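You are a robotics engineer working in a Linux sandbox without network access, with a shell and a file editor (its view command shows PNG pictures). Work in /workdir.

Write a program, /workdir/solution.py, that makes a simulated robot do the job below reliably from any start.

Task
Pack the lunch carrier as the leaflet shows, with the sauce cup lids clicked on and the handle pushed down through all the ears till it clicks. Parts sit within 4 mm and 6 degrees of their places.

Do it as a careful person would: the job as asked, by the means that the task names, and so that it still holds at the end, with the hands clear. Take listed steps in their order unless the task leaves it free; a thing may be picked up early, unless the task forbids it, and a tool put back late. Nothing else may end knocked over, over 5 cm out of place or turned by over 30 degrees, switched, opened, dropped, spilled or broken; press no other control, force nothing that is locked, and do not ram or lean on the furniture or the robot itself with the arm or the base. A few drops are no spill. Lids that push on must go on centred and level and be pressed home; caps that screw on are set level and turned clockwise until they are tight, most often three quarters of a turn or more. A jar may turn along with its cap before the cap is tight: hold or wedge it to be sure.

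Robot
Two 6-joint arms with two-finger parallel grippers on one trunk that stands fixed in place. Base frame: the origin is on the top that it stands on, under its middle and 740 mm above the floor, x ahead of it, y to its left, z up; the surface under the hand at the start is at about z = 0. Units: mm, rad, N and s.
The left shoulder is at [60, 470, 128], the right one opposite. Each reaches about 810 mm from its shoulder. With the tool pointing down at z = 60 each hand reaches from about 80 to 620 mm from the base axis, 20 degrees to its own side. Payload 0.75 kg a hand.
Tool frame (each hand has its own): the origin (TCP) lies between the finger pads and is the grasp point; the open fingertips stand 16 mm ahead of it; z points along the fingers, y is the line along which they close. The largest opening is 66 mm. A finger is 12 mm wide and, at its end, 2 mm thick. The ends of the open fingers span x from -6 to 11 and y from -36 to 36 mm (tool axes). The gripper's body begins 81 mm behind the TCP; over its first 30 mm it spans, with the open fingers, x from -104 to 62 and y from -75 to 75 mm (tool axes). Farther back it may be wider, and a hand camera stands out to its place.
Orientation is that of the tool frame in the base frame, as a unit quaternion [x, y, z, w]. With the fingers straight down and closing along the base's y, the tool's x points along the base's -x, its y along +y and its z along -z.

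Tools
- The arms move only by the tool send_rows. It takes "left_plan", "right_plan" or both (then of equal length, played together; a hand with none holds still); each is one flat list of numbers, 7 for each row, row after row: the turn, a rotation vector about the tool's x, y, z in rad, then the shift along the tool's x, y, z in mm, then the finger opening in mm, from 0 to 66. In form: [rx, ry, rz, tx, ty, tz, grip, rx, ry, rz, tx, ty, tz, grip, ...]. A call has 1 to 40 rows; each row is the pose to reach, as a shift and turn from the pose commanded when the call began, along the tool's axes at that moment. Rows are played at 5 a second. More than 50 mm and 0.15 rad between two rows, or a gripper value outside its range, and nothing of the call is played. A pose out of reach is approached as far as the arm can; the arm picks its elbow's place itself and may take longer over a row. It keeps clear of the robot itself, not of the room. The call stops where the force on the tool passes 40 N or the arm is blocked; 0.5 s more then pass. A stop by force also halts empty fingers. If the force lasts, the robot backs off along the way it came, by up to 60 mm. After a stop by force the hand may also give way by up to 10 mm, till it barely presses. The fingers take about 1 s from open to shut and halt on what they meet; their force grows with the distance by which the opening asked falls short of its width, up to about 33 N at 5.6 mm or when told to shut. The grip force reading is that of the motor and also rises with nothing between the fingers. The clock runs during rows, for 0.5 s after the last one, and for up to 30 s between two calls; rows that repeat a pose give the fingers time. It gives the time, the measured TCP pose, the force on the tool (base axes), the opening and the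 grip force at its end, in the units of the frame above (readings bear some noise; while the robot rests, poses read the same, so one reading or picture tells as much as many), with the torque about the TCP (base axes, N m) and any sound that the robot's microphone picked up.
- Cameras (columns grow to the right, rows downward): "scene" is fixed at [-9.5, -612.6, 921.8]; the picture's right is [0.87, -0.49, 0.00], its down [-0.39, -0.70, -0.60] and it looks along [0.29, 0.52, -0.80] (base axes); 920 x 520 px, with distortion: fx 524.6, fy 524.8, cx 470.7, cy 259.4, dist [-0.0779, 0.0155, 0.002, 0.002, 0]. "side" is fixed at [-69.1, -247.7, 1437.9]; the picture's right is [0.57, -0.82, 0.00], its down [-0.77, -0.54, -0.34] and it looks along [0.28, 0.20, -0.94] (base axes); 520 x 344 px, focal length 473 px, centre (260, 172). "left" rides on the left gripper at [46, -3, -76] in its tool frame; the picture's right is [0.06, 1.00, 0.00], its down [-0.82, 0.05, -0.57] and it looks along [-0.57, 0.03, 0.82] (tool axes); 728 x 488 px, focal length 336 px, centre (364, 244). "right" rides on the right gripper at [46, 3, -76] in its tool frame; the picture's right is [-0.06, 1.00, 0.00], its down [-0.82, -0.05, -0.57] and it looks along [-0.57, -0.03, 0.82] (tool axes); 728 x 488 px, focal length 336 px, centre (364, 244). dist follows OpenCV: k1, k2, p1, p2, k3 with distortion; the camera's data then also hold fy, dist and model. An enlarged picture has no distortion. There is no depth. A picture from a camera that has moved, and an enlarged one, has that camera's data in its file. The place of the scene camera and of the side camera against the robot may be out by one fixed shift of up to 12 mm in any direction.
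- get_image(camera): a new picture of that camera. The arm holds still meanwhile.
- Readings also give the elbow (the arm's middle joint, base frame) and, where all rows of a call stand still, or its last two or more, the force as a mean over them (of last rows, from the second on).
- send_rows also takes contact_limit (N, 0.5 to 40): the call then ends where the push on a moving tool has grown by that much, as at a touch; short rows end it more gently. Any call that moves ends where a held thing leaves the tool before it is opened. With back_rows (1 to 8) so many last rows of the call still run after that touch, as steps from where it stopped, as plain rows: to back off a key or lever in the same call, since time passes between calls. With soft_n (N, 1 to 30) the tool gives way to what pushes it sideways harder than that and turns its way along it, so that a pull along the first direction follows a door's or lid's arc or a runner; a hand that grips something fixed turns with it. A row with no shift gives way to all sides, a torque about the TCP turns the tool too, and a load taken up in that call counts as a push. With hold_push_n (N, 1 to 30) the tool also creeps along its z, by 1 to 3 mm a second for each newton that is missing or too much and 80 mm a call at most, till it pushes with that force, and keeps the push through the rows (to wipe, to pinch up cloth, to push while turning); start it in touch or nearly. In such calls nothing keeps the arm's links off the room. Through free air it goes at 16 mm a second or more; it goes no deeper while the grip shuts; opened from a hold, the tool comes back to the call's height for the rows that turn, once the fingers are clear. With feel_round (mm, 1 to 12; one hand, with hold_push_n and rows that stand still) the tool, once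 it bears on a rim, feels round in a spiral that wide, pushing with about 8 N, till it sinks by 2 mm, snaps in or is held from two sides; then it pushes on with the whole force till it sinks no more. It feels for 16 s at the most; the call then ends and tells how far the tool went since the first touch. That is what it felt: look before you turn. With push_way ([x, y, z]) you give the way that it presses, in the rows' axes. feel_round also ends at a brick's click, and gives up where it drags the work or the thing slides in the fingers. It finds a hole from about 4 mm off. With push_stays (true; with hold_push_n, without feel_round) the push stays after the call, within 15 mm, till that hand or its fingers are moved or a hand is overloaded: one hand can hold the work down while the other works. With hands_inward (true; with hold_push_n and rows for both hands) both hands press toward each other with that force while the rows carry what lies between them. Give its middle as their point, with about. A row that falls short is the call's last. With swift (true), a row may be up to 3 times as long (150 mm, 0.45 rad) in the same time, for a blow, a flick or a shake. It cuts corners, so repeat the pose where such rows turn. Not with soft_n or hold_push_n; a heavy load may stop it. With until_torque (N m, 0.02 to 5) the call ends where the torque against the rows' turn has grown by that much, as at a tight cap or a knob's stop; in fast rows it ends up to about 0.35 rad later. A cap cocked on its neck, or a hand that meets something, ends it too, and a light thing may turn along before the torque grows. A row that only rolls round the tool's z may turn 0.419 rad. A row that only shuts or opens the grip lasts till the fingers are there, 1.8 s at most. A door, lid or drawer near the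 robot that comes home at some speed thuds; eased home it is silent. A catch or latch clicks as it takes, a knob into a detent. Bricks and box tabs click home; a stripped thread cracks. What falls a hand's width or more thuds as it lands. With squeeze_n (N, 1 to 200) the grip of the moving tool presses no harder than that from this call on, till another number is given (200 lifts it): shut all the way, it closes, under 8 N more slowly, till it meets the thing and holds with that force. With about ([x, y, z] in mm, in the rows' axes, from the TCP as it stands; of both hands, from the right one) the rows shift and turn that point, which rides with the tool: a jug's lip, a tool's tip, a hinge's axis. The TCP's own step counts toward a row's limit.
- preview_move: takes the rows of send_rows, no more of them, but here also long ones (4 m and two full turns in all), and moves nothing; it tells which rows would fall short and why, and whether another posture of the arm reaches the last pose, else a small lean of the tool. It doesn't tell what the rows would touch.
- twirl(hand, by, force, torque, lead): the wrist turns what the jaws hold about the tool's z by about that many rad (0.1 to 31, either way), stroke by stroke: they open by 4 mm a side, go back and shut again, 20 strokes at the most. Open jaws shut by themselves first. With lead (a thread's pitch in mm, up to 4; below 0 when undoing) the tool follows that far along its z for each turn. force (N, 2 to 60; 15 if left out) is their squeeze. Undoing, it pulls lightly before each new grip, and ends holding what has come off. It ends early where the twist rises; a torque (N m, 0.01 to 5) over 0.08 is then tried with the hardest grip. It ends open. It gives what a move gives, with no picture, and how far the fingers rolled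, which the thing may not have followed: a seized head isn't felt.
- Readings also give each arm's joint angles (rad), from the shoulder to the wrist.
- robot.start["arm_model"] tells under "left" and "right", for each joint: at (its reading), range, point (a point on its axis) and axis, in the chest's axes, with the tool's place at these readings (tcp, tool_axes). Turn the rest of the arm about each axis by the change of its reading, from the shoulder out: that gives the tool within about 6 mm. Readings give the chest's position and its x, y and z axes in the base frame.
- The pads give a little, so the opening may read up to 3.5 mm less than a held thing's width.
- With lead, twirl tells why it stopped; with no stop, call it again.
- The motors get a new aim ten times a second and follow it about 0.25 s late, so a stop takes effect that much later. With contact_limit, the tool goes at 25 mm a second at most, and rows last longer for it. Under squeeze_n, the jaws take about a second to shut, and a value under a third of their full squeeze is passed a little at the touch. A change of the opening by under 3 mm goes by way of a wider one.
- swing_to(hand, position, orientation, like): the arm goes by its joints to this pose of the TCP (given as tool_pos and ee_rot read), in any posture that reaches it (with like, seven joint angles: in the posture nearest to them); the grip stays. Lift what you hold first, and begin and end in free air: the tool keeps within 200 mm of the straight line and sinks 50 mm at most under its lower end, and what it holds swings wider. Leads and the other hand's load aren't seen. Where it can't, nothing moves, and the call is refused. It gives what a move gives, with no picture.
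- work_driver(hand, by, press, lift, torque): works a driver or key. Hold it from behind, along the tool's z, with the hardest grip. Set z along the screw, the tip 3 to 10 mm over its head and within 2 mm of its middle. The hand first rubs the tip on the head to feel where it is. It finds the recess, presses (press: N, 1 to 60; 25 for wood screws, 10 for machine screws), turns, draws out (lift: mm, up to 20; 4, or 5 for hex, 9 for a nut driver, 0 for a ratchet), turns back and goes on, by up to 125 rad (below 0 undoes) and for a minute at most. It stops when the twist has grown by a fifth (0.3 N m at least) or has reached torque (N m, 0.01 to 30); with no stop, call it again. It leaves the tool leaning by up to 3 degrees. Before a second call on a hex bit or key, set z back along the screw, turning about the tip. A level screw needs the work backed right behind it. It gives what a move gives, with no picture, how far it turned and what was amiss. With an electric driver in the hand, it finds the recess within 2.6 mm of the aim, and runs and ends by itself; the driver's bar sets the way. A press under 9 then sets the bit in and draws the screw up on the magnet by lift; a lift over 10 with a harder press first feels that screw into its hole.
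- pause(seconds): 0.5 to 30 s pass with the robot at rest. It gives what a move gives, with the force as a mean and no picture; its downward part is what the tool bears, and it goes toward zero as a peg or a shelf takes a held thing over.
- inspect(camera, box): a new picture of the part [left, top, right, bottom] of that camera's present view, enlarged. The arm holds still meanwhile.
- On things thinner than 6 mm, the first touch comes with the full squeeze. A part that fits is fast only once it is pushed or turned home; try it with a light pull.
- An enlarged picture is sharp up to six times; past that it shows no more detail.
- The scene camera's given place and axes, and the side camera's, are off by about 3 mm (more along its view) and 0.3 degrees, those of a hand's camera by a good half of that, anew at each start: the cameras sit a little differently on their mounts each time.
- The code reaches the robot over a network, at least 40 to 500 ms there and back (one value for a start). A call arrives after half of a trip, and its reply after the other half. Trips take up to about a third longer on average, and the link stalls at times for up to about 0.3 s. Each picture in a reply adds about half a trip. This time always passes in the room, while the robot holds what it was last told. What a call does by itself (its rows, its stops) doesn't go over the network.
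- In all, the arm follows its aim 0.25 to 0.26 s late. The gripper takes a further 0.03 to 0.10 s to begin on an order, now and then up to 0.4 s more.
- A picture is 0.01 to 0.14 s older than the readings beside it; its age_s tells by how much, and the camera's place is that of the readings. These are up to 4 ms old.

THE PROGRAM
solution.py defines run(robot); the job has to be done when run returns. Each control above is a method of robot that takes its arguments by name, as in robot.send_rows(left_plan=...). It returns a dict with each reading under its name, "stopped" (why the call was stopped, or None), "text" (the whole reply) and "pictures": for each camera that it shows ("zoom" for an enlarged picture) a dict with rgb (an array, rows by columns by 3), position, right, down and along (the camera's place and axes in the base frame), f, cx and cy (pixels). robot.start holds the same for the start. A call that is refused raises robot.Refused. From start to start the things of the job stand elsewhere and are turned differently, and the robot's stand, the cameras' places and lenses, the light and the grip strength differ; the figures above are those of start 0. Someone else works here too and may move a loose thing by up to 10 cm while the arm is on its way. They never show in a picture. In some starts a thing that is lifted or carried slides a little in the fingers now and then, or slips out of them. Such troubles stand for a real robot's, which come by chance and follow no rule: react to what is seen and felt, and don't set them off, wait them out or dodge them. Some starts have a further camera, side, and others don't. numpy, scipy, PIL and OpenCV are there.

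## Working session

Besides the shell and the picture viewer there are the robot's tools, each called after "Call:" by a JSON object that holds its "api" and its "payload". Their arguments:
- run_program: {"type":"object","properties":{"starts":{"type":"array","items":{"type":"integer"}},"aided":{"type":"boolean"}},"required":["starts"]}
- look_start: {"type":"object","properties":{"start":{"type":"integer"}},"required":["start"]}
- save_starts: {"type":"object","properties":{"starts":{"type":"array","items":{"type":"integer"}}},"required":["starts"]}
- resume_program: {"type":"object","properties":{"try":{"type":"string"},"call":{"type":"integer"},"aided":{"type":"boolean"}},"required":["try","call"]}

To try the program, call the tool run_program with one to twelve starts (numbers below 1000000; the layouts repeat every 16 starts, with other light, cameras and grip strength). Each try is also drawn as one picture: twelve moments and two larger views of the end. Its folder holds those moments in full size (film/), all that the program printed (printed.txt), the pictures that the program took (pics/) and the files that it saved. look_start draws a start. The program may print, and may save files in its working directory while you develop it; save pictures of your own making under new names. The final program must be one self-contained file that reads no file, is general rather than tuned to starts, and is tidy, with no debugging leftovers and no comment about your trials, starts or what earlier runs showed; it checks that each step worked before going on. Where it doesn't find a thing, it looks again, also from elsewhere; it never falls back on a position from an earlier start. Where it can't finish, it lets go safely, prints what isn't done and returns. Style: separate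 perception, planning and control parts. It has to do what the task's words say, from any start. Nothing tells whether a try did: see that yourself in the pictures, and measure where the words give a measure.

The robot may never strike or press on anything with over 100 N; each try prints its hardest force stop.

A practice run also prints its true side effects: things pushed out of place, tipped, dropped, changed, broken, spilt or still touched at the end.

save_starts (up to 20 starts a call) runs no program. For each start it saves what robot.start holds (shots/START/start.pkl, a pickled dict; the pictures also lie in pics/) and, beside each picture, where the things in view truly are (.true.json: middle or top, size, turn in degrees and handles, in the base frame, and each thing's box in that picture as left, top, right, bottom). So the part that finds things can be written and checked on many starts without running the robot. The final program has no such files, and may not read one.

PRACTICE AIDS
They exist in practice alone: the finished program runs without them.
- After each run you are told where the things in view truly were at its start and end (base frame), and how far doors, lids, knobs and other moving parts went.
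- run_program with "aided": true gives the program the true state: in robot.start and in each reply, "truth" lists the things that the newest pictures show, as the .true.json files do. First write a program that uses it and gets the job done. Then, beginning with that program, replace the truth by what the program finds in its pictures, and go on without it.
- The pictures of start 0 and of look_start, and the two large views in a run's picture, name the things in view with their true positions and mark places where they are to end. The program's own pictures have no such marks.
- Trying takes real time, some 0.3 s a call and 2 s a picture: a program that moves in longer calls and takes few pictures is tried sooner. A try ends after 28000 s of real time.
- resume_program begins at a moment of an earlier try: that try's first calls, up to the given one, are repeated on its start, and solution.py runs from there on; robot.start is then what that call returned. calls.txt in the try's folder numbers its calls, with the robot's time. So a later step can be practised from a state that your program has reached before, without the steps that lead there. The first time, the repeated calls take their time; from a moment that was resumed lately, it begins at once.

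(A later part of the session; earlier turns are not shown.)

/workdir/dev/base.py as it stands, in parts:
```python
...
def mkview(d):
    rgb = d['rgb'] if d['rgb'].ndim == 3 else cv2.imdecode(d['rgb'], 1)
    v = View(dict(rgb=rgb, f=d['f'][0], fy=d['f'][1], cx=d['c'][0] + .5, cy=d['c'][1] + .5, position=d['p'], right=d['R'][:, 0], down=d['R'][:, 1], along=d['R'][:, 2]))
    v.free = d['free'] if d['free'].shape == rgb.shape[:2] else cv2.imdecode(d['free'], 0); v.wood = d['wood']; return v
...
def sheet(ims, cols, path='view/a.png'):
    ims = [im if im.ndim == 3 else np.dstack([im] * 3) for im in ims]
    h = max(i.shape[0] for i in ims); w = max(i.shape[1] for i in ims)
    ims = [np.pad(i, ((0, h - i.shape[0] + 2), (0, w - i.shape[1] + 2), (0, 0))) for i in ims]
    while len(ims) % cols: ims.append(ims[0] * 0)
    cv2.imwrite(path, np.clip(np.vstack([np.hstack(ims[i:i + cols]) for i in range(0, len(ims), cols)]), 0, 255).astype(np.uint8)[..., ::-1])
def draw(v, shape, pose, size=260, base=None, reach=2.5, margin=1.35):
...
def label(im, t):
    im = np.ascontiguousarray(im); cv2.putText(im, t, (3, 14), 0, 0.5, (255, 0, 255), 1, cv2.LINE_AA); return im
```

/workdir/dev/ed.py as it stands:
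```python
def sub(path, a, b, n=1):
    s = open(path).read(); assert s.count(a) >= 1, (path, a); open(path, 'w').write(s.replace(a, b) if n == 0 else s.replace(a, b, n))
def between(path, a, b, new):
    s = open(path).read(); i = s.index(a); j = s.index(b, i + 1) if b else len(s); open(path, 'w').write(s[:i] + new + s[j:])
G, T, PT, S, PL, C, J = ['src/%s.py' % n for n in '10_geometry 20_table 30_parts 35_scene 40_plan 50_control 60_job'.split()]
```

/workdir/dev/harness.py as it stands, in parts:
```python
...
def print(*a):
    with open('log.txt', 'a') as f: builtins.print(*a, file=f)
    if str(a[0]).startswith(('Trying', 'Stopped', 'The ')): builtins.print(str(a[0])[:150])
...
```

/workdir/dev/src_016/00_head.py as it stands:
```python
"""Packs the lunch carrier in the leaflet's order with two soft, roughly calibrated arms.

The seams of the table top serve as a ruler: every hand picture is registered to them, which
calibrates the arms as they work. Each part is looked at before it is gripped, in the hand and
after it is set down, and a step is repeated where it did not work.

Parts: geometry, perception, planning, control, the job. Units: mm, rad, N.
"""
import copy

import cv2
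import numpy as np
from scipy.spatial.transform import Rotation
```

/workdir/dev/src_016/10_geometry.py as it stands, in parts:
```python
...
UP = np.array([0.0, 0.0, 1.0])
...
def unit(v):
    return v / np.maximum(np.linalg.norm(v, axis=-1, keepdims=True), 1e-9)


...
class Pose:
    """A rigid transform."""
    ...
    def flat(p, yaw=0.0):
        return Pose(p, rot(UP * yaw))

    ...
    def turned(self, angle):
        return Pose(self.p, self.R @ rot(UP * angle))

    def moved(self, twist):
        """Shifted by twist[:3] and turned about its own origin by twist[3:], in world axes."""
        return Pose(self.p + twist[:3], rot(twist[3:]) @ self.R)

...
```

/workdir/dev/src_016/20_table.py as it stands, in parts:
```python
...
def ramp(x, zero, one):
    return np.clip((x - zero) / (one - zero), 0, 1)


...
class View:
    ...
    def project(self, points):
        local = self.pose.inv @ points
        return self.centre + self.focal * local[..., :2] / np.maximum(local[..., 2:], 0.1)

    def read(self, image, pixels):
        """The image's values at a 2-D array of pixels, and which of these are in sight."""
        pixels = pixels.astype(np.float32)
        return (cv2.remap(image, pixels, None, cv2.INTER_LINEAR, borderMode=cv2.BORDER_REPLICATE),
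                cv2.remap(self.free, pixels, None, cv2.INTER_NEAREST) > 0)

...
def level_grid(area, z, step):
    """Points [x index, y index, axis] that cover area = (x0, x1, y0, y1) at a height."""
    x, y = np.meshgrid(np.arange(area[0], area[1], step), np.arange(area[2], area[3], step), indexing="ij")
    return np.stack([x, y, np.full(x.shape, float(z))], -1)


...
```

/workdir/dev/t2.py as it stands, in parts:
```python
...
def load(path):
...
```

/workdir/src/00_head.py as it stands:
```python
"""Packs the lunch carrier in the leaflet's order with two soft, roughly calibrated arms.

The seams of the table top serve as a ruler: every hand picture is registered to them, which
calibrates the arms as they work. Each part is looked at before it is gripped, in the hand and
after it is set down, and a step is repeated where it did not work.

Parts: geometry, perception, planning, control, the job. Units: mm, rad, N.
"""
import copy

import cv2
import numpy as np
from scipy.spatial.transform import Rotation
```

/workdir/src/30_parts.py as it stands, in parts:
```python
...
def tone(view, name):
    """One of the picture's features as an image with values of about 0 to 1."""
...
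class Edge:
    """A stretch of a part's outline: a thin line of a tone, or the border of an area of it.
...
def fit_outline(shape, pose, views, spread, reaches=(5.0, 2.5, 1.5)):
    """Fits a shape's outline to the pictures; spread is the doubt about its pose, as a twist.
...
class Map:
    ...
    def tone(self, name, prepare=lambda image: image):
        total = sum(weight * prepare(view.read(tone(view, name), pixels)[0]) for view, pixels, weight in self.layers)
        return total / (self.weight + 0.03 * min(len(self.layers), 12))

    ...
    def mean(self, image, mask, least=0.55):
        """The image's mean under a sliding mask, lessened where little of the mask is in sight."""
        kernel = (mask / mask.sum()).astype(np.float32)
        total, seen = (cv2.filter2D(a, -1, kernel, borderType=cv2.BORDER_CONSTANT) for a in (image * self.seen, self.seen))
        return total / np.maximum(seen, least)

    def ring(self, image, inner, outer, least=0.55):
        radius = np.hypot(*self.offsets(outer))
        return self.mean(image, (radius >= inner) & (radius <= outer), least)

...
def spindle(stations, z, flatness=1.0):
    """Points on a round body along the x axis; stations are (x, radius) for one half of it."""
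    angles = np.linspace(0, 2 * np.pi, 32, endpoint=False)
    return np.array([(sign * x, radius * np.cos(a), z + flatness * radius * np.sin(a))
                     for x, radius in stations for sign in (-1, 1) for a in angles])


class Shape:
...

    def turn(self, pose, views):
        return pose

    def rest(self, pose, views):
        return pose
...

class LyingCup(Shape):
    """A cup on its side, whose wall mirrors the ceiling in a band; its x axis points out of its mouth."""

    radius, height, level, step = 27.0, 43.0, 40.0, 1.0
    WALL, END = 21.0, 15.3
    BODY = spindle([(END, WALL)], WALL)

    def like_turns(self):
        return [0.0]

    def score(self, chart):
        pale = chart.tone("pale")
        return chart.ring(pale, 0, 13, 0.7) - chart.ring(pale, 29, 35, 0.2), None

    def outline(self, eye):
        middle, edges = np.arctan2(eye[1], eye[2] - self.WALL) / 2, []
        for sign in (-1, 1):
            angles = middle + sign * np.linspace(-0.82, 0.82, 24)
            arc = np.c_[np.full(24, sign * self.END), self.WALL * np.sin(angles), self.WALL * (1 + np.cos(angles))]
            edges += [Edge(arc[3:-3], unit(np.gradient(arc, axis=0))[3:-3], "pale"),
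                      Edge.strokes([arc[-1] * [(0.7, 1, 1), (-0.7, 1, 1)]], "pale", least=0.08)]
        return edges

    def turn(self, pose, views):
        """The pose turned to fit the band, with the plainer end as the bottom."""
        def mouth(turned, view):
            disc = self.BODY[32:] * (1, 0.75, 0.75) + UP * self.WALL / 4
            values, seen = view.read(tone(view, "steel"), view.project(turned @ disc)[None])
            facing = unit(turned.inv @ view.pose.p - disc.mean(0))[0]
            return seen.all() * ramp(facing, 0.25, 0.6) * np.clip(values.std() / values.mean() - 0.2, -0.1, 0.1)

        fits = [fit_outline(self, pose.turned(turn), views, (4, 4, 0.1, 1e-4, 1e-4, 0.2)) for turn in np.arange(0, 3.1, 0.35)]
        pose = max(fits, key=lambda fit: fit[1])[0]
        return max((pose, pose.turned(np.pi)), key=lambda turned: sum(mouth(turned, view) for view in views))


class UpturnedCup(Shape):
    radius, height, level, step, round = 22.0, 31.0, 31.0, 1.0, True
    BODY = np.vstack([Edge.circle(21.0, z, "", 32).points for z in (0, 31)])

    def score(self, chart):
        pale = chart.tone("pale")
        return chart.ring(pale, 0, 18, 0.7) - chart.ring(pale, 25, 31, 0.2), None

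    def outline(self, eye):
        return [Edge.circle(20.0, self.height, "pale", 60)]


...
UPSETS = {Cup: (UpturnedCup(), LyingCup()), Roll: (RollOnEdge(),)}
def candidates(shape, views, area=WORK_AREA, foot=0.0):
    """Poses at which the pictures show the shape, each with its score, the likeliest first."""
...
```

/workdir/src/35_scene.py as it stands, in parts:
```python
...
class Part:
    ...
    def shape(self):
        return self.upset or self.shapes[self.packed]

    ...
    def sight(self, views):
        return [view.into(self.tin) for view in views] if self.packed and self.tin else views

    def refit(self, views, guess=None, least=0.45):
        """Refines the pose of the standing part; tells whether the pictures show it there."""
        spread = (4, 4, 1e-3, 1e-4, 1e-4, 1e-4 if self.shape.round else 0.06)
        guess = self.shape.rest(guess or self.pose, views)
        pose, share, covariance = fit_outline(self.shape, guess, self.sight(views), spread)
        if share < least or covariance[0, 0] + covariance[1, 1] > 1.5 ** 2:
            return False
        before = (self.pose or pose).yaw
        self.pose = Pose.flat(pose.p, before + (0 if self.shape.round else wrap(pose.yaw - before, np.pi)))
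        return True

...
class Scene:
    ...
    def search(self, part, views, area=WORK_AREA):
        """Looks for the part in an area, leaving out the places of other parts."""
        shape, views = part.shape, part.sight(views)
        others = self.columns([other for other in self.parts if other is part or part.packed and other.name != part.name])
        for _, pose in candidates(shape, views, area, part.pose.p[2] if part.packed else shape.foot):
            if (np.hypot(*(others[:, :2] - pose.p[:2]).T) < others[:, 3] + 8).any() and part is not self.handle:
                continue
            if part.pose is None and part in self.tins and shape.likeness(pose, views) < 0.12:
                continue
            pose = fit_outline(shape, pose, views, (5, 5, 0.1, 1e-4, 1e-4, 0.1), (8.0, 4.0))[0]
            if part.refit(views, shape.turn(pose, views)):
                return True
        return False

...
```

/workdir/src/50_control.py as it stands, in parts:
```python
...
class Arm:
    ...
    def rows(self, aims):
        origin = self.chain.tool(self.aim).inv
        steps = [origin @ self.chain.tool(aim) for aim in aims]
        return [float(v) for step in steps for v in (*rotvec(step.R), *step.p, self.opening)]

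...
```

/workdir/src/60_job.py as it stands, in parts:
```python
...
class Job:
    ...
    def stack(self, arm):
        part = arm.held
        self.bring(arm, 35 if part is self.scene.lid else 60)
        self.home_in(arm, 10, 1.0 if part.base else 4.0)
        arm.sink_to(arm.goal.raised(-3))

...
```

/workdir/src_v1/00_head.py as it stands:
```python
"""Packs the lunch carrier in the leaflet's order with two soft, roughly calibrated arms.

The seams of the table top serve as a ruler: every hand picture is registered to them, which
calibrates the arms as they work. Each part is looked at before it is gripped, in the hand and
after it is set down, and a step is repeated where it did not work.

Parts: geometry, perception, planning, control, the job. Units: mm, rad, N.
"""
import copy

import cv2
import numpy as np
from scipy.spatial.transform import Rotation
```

View /workdir/view/a.png

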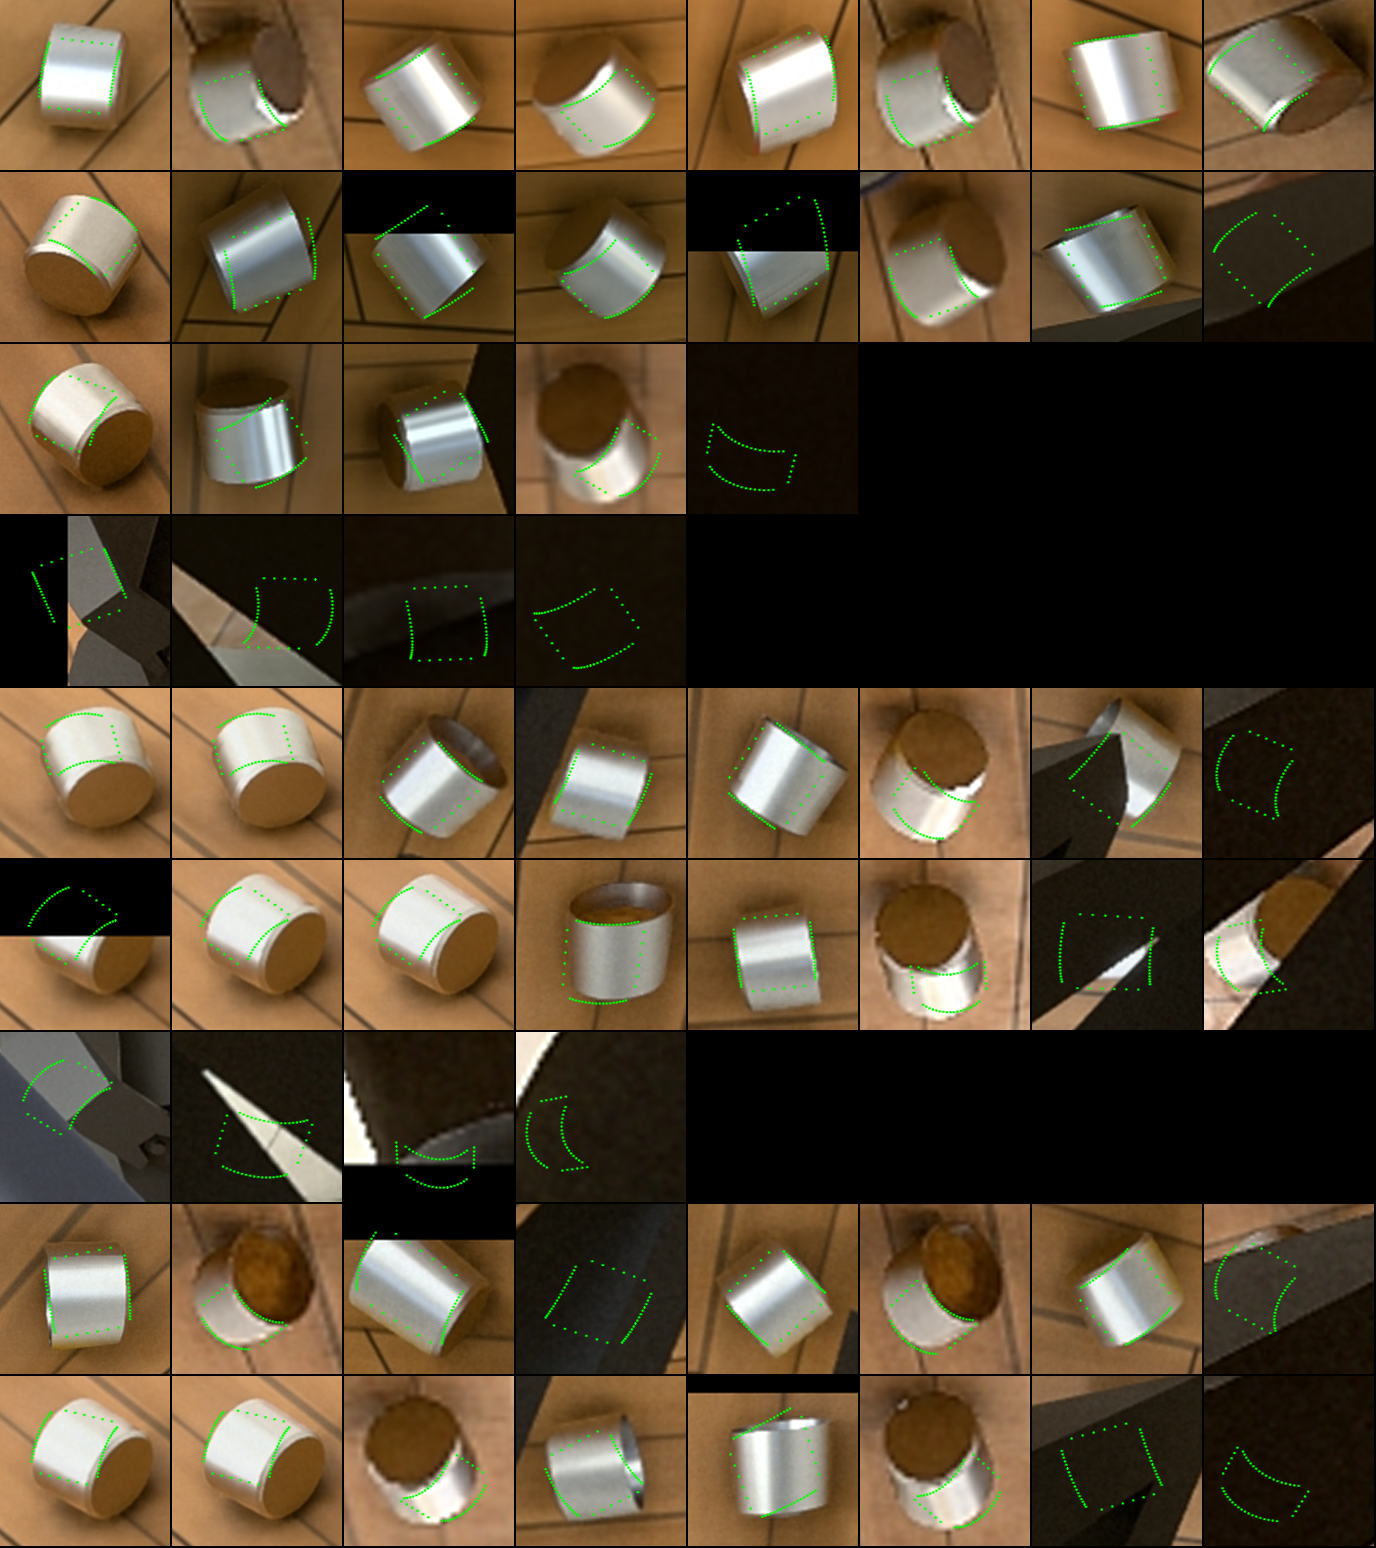

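```bash
cd /workdir && cat > dev/e6.py <<'E'
exec(open('dev/ed.py').read())
between(PT,'class LyingCup(Shape):','class UpturnedCup(Shape):','''class LyingCup(Shape):
    """A cup on its side, whose wall is bright where it mirrors the ceiling; its x axis points out of its mouth."""

    radius, height, level, step, least = 27.0, 43.0, 40.0, 1.0, 0.6
    WALL, END = 21.0, 15.5
    BODY = spindle([(END, WALL)], WALL)

    def like_turns(self):
        return [0.0]

    def score(self, chart):
        pale = chart.tone("pale")
        return chart.ring(pale, 0, 13, 0.7) - chart.ring(pale, 29, 35, 0.2), None

    def _sheen(self, eye, points):
        """How bright the wall is on the rays from the eye through the points."""
        rays, eye = unit(points - eye), eye - self.WALL * UP
        a, b = (rays[:, 1:] ** 2).sum(1), rays[:, 1:] @ eye[1:]
        inside = b ** 2 - a * (eye[1:] @ eye[1:] - self.WALL ** 2)
        hits = eye - rays * ((b + np.sqrt(np.maximum(inside, 0))) / a)[:, None]
        normals = unit(hits * (0, 1, 1))
        mirrored = rays[:, 2] - 2 * (rays * normals).sum(1) * normals[:, 2]
        return ramp(inside / a, 0, 50) * ramp(abs(hits[:, 0]) - self.END, 1, -1) * ramp(mirrored, -0.8, 0.3)

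    def fit(self, pose, views, spread, reaches=None):
        """Like fit_outline, but by the wall's brightness, whose borders are soft."""
        patches = []
        for view in views:
            points = Pose(pose.p + self.WALL * UP, view.pose.R) @ level_grid((-34, 35, -34, 35), 0, 2.0)
            values, seen = view.read(tone(view, "steel"), view.project(points))
            if seen.mean() > 0.8 and (view.pose.inv @ pose.p)[2] > 50:
                patches.append((view.pose.p, points[seen], unit(values[seen] - values[seen].mean())))

        def placed(x):
            return pose.moved(np.array([x[0], x[1], 0, 0, 0, x[2] / self.WALL]))

        def likeness(x):
            local = placed(x).inv
            sheens = [(self._sheen(local @ eye, local @ points), values) for eye, points, values in patches]
            return np.array([0.0] + [max(unit(sheen - sheen.mean()) @ values, 0) ** 4 for sheen, values in sheens])

        x = fmin(lambda x: -likeness(x).sum(), np.zeros(3), xtol=0.1, ftol=0.01, disp=False, initial_simplex=5 * np.eye(4, 3))
        return placed(x), likeness(x).max(), np.zeros((6, 6))

    def turn(self, pose, views):
        """The pose turned to fit the wall, with the plainer end as the bottom."""
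        def mouth(turned, view):
            disc = turned @ (self.BODY[32:] * (1, 0, 0) + self.WALL * UP + np.multiply.outer([0.25, 0.5, 0.75], (self.BODY[32:] - self.WALL * UP) * (0, 1, 1)))
            values, seen = view.read(tone(view, "light"), view.project(disc))
            facing = unit(view.pose.p - disc.mean((0, 1))) @ turned.R[:, 0]
            return seen.all() * ramp(facing, 0.3, 0.6), values.std() / values.mean()

        fits = [self.fit(pose.turned(turn), views, None) for turn in np.arange(0, 3.1, 0.63)]
        pose = max(fits, key=lambda fit: fit[1])[0]
        for t in (pose, pose.turned(np.pi)): print('      ', int(np.degrees(t.yaw)), ['%d %.1f %.2f' % (i, *mouth(t, v)) for i, v in enumerate(views) if mouth(t, v)[0]])
        return pose


''')
sub(PT,'''    def turn(self, pose, views):
        return pose

    def rest''','''    def fit(self, pose, views, *how):
        return fit_outline(self, pose, views, *how)

    def turn(self, pose, views):
        return pose

    def rest''')
sub('src/00_head.py','from scipy.spatial','from scipy.optimize import fmin\nfrom scipy.spatial')
sub(S,'fit_outline(self.shape, guess, self.sight(views), spread)','self.shape.fit(guess, self.sight(views), spread)')
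sub(S,'fit_outline(shape, pose, views, (5, 5, 0.1','shape.fit(pose, views, (5, 5, 0.1')
E
python3 dev/e6.py; cat > dev/u3.py <<'E'
exec(open('dev/base.py').read())
U = pickle.load(open('dev/ups.pkl','rb'))
ims=[]
class Sh(LyingCup):
    def outline(s,eye): return [Edge(s.BODY[32:],UP,''),Edge(s.BODY[:32:2],UP,'')]
for idx in map(int,sys.argv[1:]):
    run,n,vs,tr=U[idx]; views=[mkview(d) for d in vs]
    print(idx,run,[([int(c) for c in t['centre']],int(t['yaw']),t['tilt']) for t in tr if t['name']=='sauce cup' and t['tilt']>20])
    sh=LyingCup(); sh.least=0.5
    for s,p in candidates(sh,views)[:4]:
        near=min(tr,key=lambda t:np.hypot(*(p.p-t['centre'])[:2])); t0=time.time()
        p1=sh.fit(p,views,0)[0]
        p2=sh.turn(p1,views)
        p3,share,cov=sh.fit(p2,views,0)
        print('   %.2f'%s,p.p[:2],near['name'],int(np.hypot(*(p.p-near['centre'])[:2])),'->',p3.p[:2],'yaw %.0f share %.2f  %.1fs'%(np.degrees(p3.yaw),share,time.time()-t0))
        if near['name']=='sauce cup' and np.hypot(*(p.p-near['centre'])[:2])<30:
            row=[label(im,str(i)) for i,im in enumerate(draw(v,Sh(),p3,170) for v in views) if im is not None]; ims+=(row[-8:]+[row[0]*0]*8)[:8]
sheet(ims,8)
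E
python3 dev/u3.py 1 4 7 14
```

```text
1 020_19 [([383, 283, 22], -61, 87)]
       29 []
       -150 ['5 1.0 0.14', '10 0.9 0.14', '13 1.0 0.12', '15 0.4 0.11']
   0.94 [393. 290.] sauce cup 12 -> [397.8  286.69] yaw 29 share 0.79  0.8s
       -152 []
       27 ['14 1.0 0.13']
   0.62 [33. 52.] spring roll 175 -> [-8.5 50.6] yaw -104 share 0.13  0.3s
       69 ['1 0.1 0.22', '4 0.3 0.22']
       -110 []
   0.60 [574. -72.] handle holder 163 -> [588.93 -75.89] yaw 69 share 0.13  0.2s
       121 ['2 0.8 0.15']
       -58 ['15 1.0 0.23']
   0.54 [ 7. 60.] spring roll 198 -> [-18.03  48.38] yaw 120 share 0.08  0.3s
4 021_31 [([299, 474, 21], -148, 86), ([373, 278, 21], -49, 87)]
       40 []
       -139 ['2 1.0 0.05', '3 1.0 0.05', '10 0.5 0.13', '13 1.0 0.17']
   0.91 [376. 275.] sauce cup 4 -> [379.13 276.79] yaw 41 share 0.70  0.5s
       105 []
       -74 ['3 1.0 0.16', '6 0.2 0.46', '13 1.0 0.13']
   0.88 [302. 468.] sauce cup 6 -> [305.45 473.38] yaw 103 share 0.69  0.3s
       123 []
       -56 ['3 1.0 0.12', '13 1.0 0.07']
   0.65 [ 28. 599.] sauce cup 298 -> [ -0.69 540.92] yaw 141 share 0.25  0.2s
       -157 []
       22 []
   0.54 [ 554. -599.] tin lid 364 -> [ 602.11 -733.16] yaw -164 share 0.11  0.1s
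7 021_32 [([360, 215, 21], 152, 87), ([275, 294, 21], -172, 88)]
       -112 ['2 1.0 0.08', '3 1.0 0.07', '13 1.0 0.11']
       67 []
   0.85 [357. 222.] sauce cup 7 -> [363.83 220.88] yaw -112 share 0.66  0.5s
       98 ['4 0.1 0.30']
       -81 ['2 0.9 0.07', '3 0.9 0.05', '13 1.0 0.07']
   0.81 [273. 296.] sauce cup 2 -> [279.07 298.85] yaw 98 share 0.76  0.4s
       1 []
       -178 []
   0.60 [ 72. 594.] sauce cup 362 -> [ 75.52 640.47] yaw 1 share 0.08  0.1s
       18 []
       -161 ['1 1.0 0.04', '11 1.0 0.05', '13 1.0 0.05']
   0.59 [ 562. -175.] handle holder 114 -> [ 559.43 -166.93] yaw 21 share 0.16  0.3s
14 021_32 [([341, 185, 22], -59, 87), ([275, 294, 21], -172, 88)]
       49 []
       -130 ['1 1.0 0.16', '2 1.0 0.17', '3 1.0 0.17', '5 1.0 0.19', '13 1.0 0.21']
   0.91 [345. 193.] sauce cup 8 -> [346.22 190.79] yaw 49 share 0.75  0.7s
       -78 ['2 0.8 0.13', '3 0.8 0.12', '5 1.0 0.10', '13 1.0 0.11']
       101 []
   0.79 [273. 295.] sauce cup 2 -> [279.36 300.09] yaw -79 share 0.75  0.6s
       34 []
       -145 ['1 1.0 0.35', '2 1.0 0.35']
   0.58 [ 556. -123.] handle holder 128 -> [ 555.87 -118.65] yaw 35 share 0.16  0.3s
```

View /workdir/view/a.png

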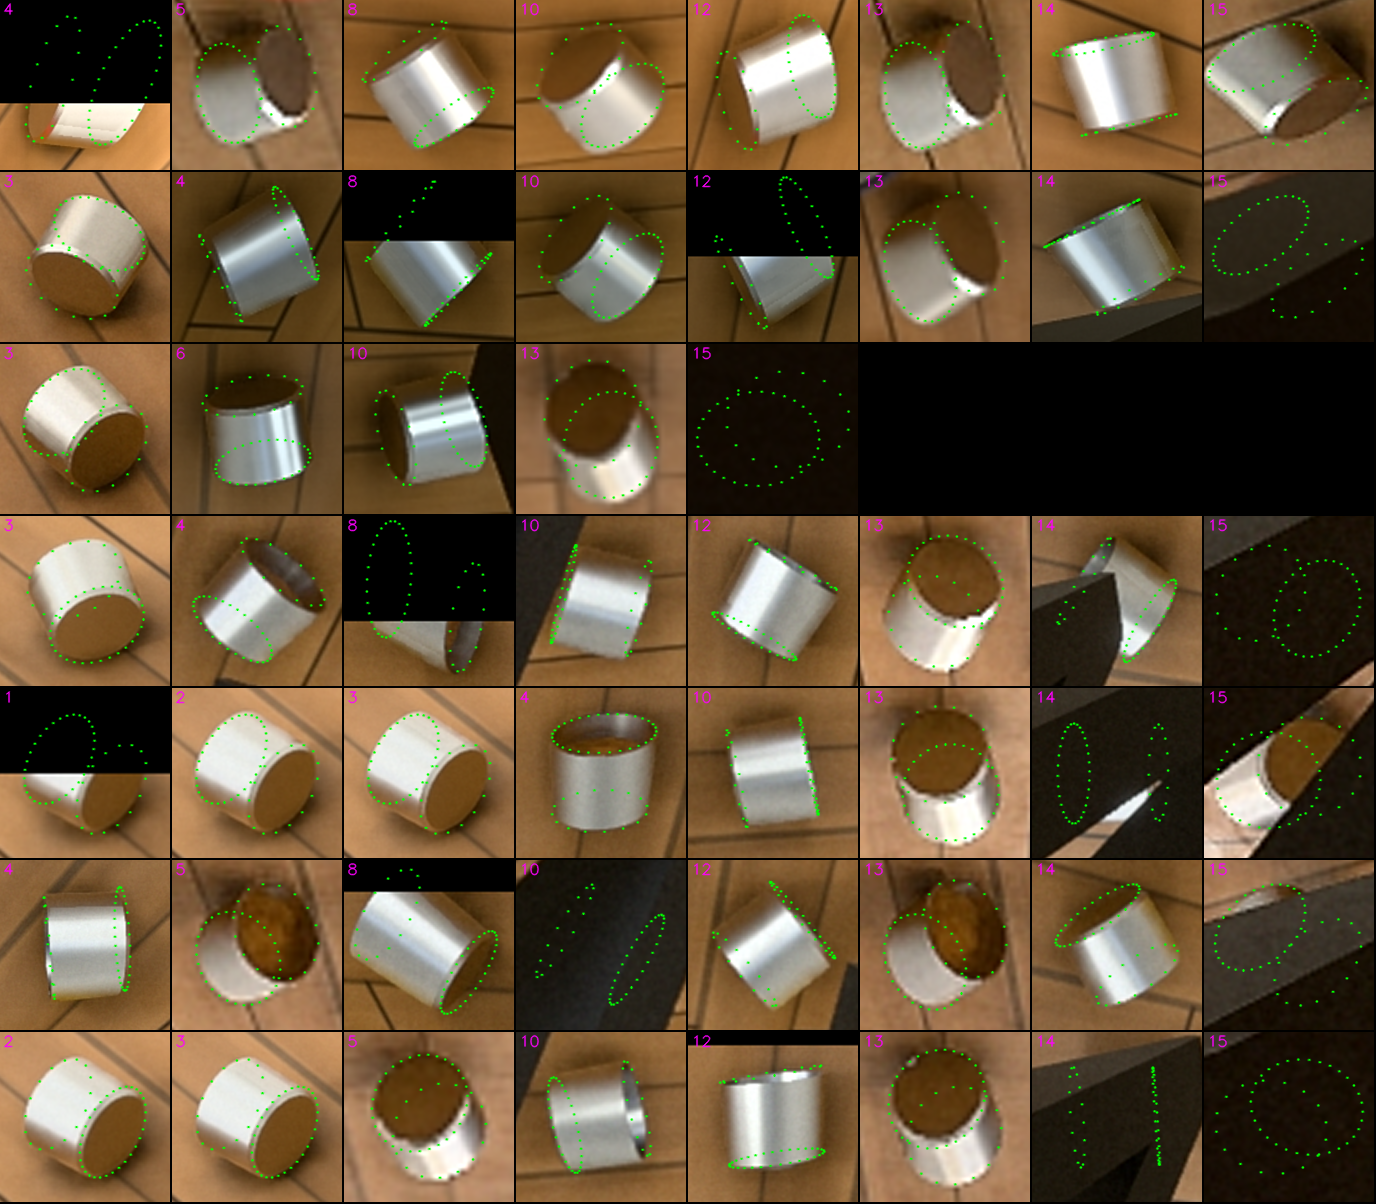

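```bash
cd /workdir && cat > dev/u4.py <<'E'
exec(open('dev/base.py').read())
U = pickle.load(open('dev/ups.pkl','rb'))
sh=LyingCup(); rows=[]
known={1:[(397.8,286.7,29)],2:[(397.8,286.7,29)],3:[(397.8,286.7,29)],14:[(346,191,-131)],15:[(346,191,-131)]}
for i in (4,5,6): known[i]=[(379,277,41),(305,473,103)]
for i in (7,8,9): known[i]=[(364,221,68),(279,299,98)]
known[18]=[(347,154,-150)]
ims={0:[],1:[]}
for idx,ps in known.items():
    views=[mkview(d) for d in U[idx][2]]
    for x,y,yaw in ps:
        p,share,_=sh.fit(Pose.flat((x,y,0),np.radians(yaw)),views,0)
        if idx==18: print(p.p,np.degrees(p.yaw),share)
        for m,t in ((1,p),(0,p.turned(np.pi))):
            g=level_grid((-15,16,-15,16),0,1.0); ins=np.hypot(g[...,0],g[...,1])<15
            disc=t@np.stack([g[...,2]+15.5,g[...,0],g[...,1]+21],-1)
            for k,v in enumerate(views):
                f=unit(v.pose.p-disc[15,15])@t.R[:,0]
                px=v.project(disc); val,seen=v.read(tone(v,'light'),px)
                if f>0.12 and seen.all():
                    A=np.c_[np.ones(ins.sum()),g[ins][:,:2]]; l=np.log(val[ins]); res=l-A@np.linalg.lstsq(A,l,rcond=None)[0]
                    w=v.read(tone(v,'warm'),px)[0][ins]
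                    rgb=v.read(v.rgb.astype(np.float32),px)[0][ins]+8; br=np.median(np.log(rgb[:,2]/rgb[:,0]))-(v.wood[2]-v.wood[0])
                    rows.append((m,round(f,2),idx,k,round(res.std(),3),round(w.mean(),2),round(br,2),round(np.median(val[ins]),2)))
for m in (1,0):
    print('mouth' if m else 'bottom'); 
    for r in sorted(r for r in rows if r[0]==m): print('  f %.2f %d/%d res %.3f warm %.2f br %.2f light %.2f'%r[1:],end=' |\n' if 1 else '')
E
python3 dev/u4.py | awk '{printf "%s", $0; if (NR%2==0) print ""}'
```

```text
[348.14 153.58   0.  ] -129.40449495976864 0.7257898240899769mouth
  f 0.15 8/10 res 0.235 warm 0.02 br 0.75 light 1.06 |  f 0.15 15/4 res 0.075 warm 0.00 br 0.80 light 1.10 |
  f 0.18 8/14 res 0.091 warm 0.00 br 0.78 light 0.95 |  f 0.18 9/4 res 0.083 warm 0.00 br 0.78 light 0.94 |
  f 0.28 7/4 res 0.121 warm 0.43 br 0.44 light 0.60 |  f 0.31 8/8 res 0.145 warm 0.81 br -0.03 light 0.49 |
  f 0.31 15/10 res 0.093 warm 0.82 br -0.16 light 0.62 |  f 0.32 7/4 res 0.127 warm 0.56 br 0.30 light 0.66 |
  f 0.62 18/13 res 0.115 warm 1.00 br -1.07 light 0.56 |  f 0.63 15/13 res 0.103 warm 1.00 br -1.17 light 0.64 |
  f 0.71 18/1 res 0.121 warm 1.00 br -1.22 light 0.56 |  f 0.71 18/2 res 0.129 warm 1.00 br -1.23 light 0.57 |
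  f 0.71 18/3 res 0.128 warm 1.00 br -1.22 light 0.57 |  f 0.72 14/1 res 0.130 warm 1.00 br -1.07 light 0.64 |
  f 0.72 14/2 res 0.131 warm 1.00 br -1.08 light 0.63 |  f 0.72 14/3 res 0.136 warm 1.00 br -1.09 light 0.64 |
  f 0.72 14/13 res 0.128 warm 1.00 br -1.10 light 0.66 |  f 0.72 15/1 res 0.089 warm 0.00 br 0.62 light 0.52 |
  f 0.72 15/2 res 0.092 warm 0.00 br 0.62 light 0.53 |  f 0.72 15/3 res 0.105 warm 0.00 br 0.62 light 0.52 |
  f 0.77 15/5 res 0.099 warm 1.00 br -1.11 light 0.65 |  f 0.78 14/5 res 0.132 warm 1.00 br -1.10 light 0.65 |
  f 0.78 18/5 res 0.090 warm 1.00 br -1.11 light 0.58 |bottom
  f 0.13 6/8 res 0.068 warm 0.91 br -0.27 light 0.67 |  f 0.14 3/4 res 0.080 warm 0.91 br -0.03 light 0.73 |
  f 0.15 1/8 res 0.065 warm 0.94 br -0.15 light 0.68 |  f 0.15 2/2 res 0.047 warm 0.76 br 0.02 light 0.74 |
  f 0.15 2/3 res 0.051 warm 0.77 br -0.02 light 0.73 |  f 0.15 3/2 res 0.111 warm 0.75 br 0.02 light 0.73 |
  f 0.15 3/3 res 0.112 warm 0.76 br -0.01 light 0.72 |  f 0.15 5/10 res 0.119 warm 0.78 br -0.36 light 0.56 |
  f 0.16 1/2 res 0.051 warm 0.76 br 0.02 light 0.73 |  f 0.16 1/3 res 0.056 warm 0.77 br -0.02 light 0.73 |
  f 0.16 5/6 res 0.211 warm 0.85 br -0.55 light 0.45 |  f 0.16 5/12 res 0.088 warm 0.90 br -0.22 light 0.73 |
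  f 0.21 9/10 res 0.091 warm 0.91 br -0.52 light 0.53 |  f 0.23 14/8 res 0.096 warm 0.97 br -0.79 light 0.49 |
  f 0.24 2/8 res 0.080 warm 0.96 br -0.23 light 0.66 |  f 0.25 14/14 res 0.090 warm 0.97 br -0.68 light 0.55 |
  f 0.28 1/12 res 0.056 warm 0.98 br -0.23 light 0.69 |  f 0.28 4/10 res 0.125 warm 0.91 br -0.66 light 0.48 |
  f 0.36 4/6 res 0.171 warm 0.93 br -0.77 light 0.42 |  f 0.43 1/15 res 0.034 warm 0.97 br 0.01 light 0.72 |
  f 0.43 5/10 res 0.032 warm 0.99 br -0.66 light 0.58 |  f 0.44 6/6 res 0.137 warm 0.94 br -0.69 light 0.41 |
  f 0.46 4/10 res 0.029 warm 0.99 br -0.69 light 0.60 |  f 0.53 3/13 res 0.029 warm 0.96 br 0.07 light 0.78 |
  f 0.54 6/10 res 0.028 warm 0.99 br -0.71 light 0.60 |  f 0.55 2/13 res 0.029 warm 0.98 br -0.08 light 0.71 |
  f 0.55 8/2 res 0.026 warm 0.99 br -0.61 light 0.57 |  f 0.55 8/3 res 0.016 warm 1.00 br -0.61 light 0.58 |
  f 0.57 1/10 res 0.026 warm 0.99 br -0.42 light 0.59 |  f 0.57 7/2 res 0.016 warm 1.00 br -0.63 light 0.57 |
  f 0.57 7/3 res 0.014 warm 1.00 br -0.63 light 0.57 |  f 0.57 9/2 res 0.019 warm 1.00 br -0.62 light 0.57 |
  f 0.57 9/3 res 0.013 warm 1.00 br -0.61 light 0.57 |  f 0.58 1/13 res 0.021 warm 0.86 br 0.17 light 0.78 |
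  f 0.58 3/10 res 0.034 warm 0.99 br -0.44 light 0.61 |  f 0.59 1/5 res 0.027 warm 0.64 br 0.42 light 0.87 |
  f 0.59 2/5 res 0.029 warm 0.71 br 0.34 light 0.86 |  f 0.63 4/2 res 0.019 warm 1.00 br -0.39 light 0.65 |
  f 0.63 4/3 res 0.019 warm 1.00 br -0.40 light 0.65 |  f 0.63 4/3 res 0.023 warm 1.00 br -0.94 light 0.49 |
  f 0.63 4/13 res 0.030 warm 0.99 br -0.17 light 0.76 |  f 0.63 5/2 res 0.019 warm 1.00 br -0.39 light 0.65 |
  f 0.63 5/3 res 0.019 warm 1.00 br -0.41 light 0.65 |  f 0.63 6/2 res 0.020 warm 1.00 br -0.40 light 0.65 |
  f 0.63 6/3 res 0.021 warm 1.00 br -0.41 light 0.65 |  f 0.64 2/10 res 0.028 warm 0.99 br -0.40 light 0.62 |
  f 0.64 6/3 res 0.023 warm 1.00 br -0.93 light 0.50 |  f 0.64 6/13 res 0.034 warm 0.99 br -0.37 light 0.72 |
  f 0.65 5/3 res 0.025 warm 1.00 br -0.97 light 0.48 |  f 0.68 5/13 res 0.026 warm 0.99 br -0.16 light 0.71 |
  f 0.71 7/2 res 0.013 warm 1.00 br -0.38 light 0.64 |  f 0.71 7/3 res 0.011 warm 1.00 br -0.38 light 0.64 |
  f 0.71 8/2 res 0.014 warm 1.00 br -0.37 light 0.64 |  f 0.71 8/3 res 0.011 warm 1.00 br -0.38 light 0.65 |
  f 0.71 9/2 res 0.014 warm 1.00 br -0.38 light 0.64 |  f 0.71 9/3 res 0.011 warm 1.00 br -0.38 light 0.64 |
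  f 0.76 9/13 res 0.027 warm 1.00 br -0.45 light 0.68 |  f 0.80 7/13 res 0.038 warm 1.00 br -0.34 light 0.71 |
  f 0.81 9/13 res 0.030 warm 1.00 br -0.80 light 0.63 |  f 0.84 6/13 res 0.040 warm 1.00 br -0.77 light 0.58 |
  f 0.84 8/13 res 0.034 warm 1.00 br -0.31 light 0.69 |  f 0.86 8/13 res 0.038 warm 1.00 br -0.57 light 0.66 |
  f 0.87 7/13 res 0.032 warm 1.00 br -0.60 light 0.68 |  f 0.88 4/13 res 0.038 warm 1.00 br -0.58 light 0.64 |
  f 0.88 5/13 res 0.037 warm 1.00 br -0.66 light 0.61 |
```

```bash
cd /workdir && cat > dev/e6.py <<'E'
exec(open('dev/ed.py').read())
between(PT,'''    def turn(self, pose, views):
        """The pose turned to fit the wall''','class UpturnedCup(Shape):','''    def _mouth(self, pose, view):
        """Above zero if the front end looks open: mottled from ahead, grey from above. The bottom is plain brown."""
        end = level_grid((-12, 13, -12, 13), self.END, 1.0)[..., [2, 0, 1]] + self.WALL * UP
        light, warm = (view.read(tone(view, name), view.project(pose @ end))[0] for name in ("light", "warm"))
        facing = unit(pose.inv @ view.pose.p - end[12, 12])[0]
        if facing > 0.5:
            return ramp(np.log(light * light[::-1, ::-1]).std(), 0.05, 0.15) - 0.5
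        return (0.12 < facing < 0.35) * (ramp(warm.mean(), 1.1, 0.5) - 0.5)

    def turn(self, pose, views):
        pose = max((self.fit(pose.turned(turn), views) for turn in np.arange(0, 3.1, 0.63)), key=lambda fit: fit[1])[0]
        views = [view for view in views if self.fit(pose, [view])[1] > 0.2]
        return max((pose, pose.turned(np.pi)), key=lambda turned: sum(self._mouth(turned, view) for view in views))


''')
sub(PT,'def fit(self, pose, views, spread, reaches=None):','def fit(self, pose, views, *how):')
E
python3 dev/e6.py; cat > dev/u5.py <<'E'
exec(open('dev/base.py').read())
U = pickle.load(open('dev/ups.pkl','rb'))
for idx in map(int,sys.argv[1:]):
    run,n,vs,tr=U[idx]; views=[mkview(d) for d in vs]
    print(idx,run,[([int(c) for c in t['centre']],int(t['yaw']),t['tilt']) for t in tr if t['name']=='sauce cup' and t['tilt']>20])
    for sh in UPSETS[Cup]:
      for s,p in candidates(sh,views)[:5]:
        p1=sh.fit(p,views,(5,5,.1,1e-4,1e-4,.1),(8.,4.))[0]
        p2=sh.turn(p1,views)
        p3,share,cov=sh.fit(p2,views,(4,4,1e-3,1e-4,1e-4,.06))
        if share>.3: print('   ',type(sh).__name__,'%.2f'%s,p3.p[:2],'yaw %.0f share %.2f'%(np.degrees(p3.yaw),share), [['%.1f'%sh._mouth(t,v) for v in views if sh._mouth(t,v) and sh.fit(t,[v])[1]>.2] for t in (p3,p3.turned(np.pi))] if hasattr(sh,'_mouth') else '')
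E
python3 dev/u5.py 0 1 2 3 4 5 6 7 8 9 13 14 15 16 18 19 22
```

```text
0 020_19 []
1 020_19 [([383, 283, 22], -61, 87)]
    LyingCup 0.94 [397.8  286.69] yaw 29 share 0.79 [[], ['0.1', '0.1', '-0.5', '-0.2', '-0.1', '-0.3', '-0.5']]
2 020_19 [([383, 283, 22], -61, 87)]
    UpturnedCup 0.89 [400.61 288.05] yaw -0 share 0.31 
    LyingCup 0.93 [397.55 286.99] yaw 30 share 0.79 [[], ['0.0', '0.0', '-0.5', '-0.3', '-0.2', '-0.3']]
3 020_19 [([383, 283, 22], -61, 87)]
    LyingCup 0.79 [397.86 287.12] yaw 30 share 0.77 [[], ['0.1', '0.1', '-0.2', '0.2', '-0.5']]
4 021_31 [([299, 474, 21], -148, 86), ([373, 278, 21], -49, 87)]
    LyingCup 0.91 [379.13 276.79] yaw 41 share 0.70 [[], ['-0.5', '-0.5', '-0.2']]
    LyingCup 0.88 [305.45 473.38] yaw 103 share 0.69 [[], ['-0.4', '-0.2']]
5 021_31 [([299, 474, 21], -148, 86), ([373, 278, 21], -49, 87)]
    LyingCup 0.91 [379.12 276.86] yaw 39 share 0.75 [[], ['-0.5', '-0.5', '-0.2', '-0.5']]
    LyingCup 0.88 [306.09 473.89] yaw 104 share 0.72 [[], ['-0.3', '-0.1', '0.0', '-0.1']]
6 021_31 [([299, 474, 21], -148, 86), ([373, 278, 21], -49, 87)]
    UpturnedCup 0.79 [304.76 479.64] yaw -0 share 0.41 
    UpturnedCup 0.47 [568.62   5.58] yaw -0 share 0.47 
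    LyingCup 0.93 [379.2 276.8] yaw 41 share 0.72 [[], ['-0.5', '-0.5', '-0.2', '0.1', '-0.4']]
    LyingCup 0.84 [305.84 474.18] yaw 108 share 0.68 [[], ['-0.2', '-0.1']]
7 021_32 [([360, 215, 21], 152, 87), ([275, 294, 21], -172, 88)]
    UpturnedCup 0.40 [131.91  50.07] yaw -0 share 0.32 
    LyingCup 0.85 [363.83 220.88] yaw 68 share 0.66 [['0.5'], ['-0.5', '-0.5', '-0.4']]
    LyingCup 0.81 [279.07 298.85] yaw 98 share 0.76 [['0.4'], ['-0.5', '-0.5', '-0.5']]
8 021_32 [([360, 215, 21], 152, 87), ([275, 294, 21], -172, 88)]
    LyingCup 0.86 [363.08 220.89] yaw 67 share 0.67 [['-0.0', '0.5'], ['-0.5', '-0.5', '-0.2']]
    LyingCup 0.79 [279.   300.15] yaw 102 share 0.74 [['0.5'], ['-0.4', '-0.5', '-0.2']]
9 021_32 [([360, 215, 21], 152, 87), ([275, 294, 21], -172, 88)]
    UpturnedCup 0.78 [364.67 222.36] yaw -0 share 0.31 
    LyingCup 0.87 [363.25 220.4 ] yaw 67 share 0.74 [['0.5'], ['-0.5', '-0.5', '-0.2', '-0.4']]
    LyingCup 0.78 [278.08 299.07] yaw 99 share 0.76 [[], ['-0.3', '-0.4', '-0.4']]
13 021_32 [([358, 199, 16], -145, 180), ([275, 294, 21], -172, 88)]
    UpturnedCup 0.88 [362.78 204.69] yaw -0 share 0.48 
    UpturnedCup 0.41 [135.38  49.1 ] yaw -0 share 0.33 
    LyingCup 0.86 [360.39 206.09] yaw 168 share 0.42 [['0.5', '0.5', '0.5', '0.5'], []]
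    LyingCup 0.77 [279.2  299.81] yaw 101 share 0.75 [[], ['-0.5', '-0.5', '-0.5', '-0.4']]
14 021_32 [([341, 185, 22], -59, 87), ([275, 294, 21], -172, 88)]
    LyingCup 0.91 [346.22 190.79] yaw -131 share 0.75 [['0.5', '0.5', '0.5', '0.5'], ['-0.3', '-0.3']]
    LyingCup 0.79 [279.36 300.09] yaw 101 share 0.75 [['0.5'], ['-0.5', '-0.5', '-0.4', '-0.3']]
15 021_32 [([341, 185, 22], -59, 87), ([275, 294, 21], -172, 88)]
    LyingCup 0.76 [278.57 299.  ] yaw 100 share 0.75 [[], ['-0.5', '-0.5', '-0.5', '-0.5']]
16 021_32 []
    UpturnedCup 0.87 [342.29 190.7 ] yaw -0 share 0.42 
    UpturnedCup 0.41 [134.85  48.78] yaw -0 share 0.34 
    LyingCup 0.86 [341.63 191.21] yaw 161 share 0.48 [['0.5', '0.5', '0.5', '0.5', '0.5'], ['0.5', '0.5']]
    LyingCup 0.77 [279.58 299.51] yaw 100 share 0.76 [[], ['-0.5', '-0.5', '-0.4', '-0.3']]
18 021_32 [([343, 148, 21], -67, 88), ([275, 294, 21], -172, 88)]
    LyingCup 0.91 [348.27 153.62] yaw -130 share 0.72 [['0.5', '0.5', '0.5', '0.5', '0.5'], []]
    LyingCup 0.79 [278.55 299.33] yaw 100 share 0.75 [[], ['-0.5', '-0.5', '-0.2', '-0.5']]
19 021_32 [([275, 294, 21], -172, 88)]
    UpturnedCup 0.41 [135.03  48.52] yaw -0 share 0.34 
    LyingCup 0.78 [278.57 299.2 ] yaw 101 share 0.77 [[], ['-0.5', '-0.5', '-0.2', '-0.3', '-0.4']]
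22 020_28 []
```

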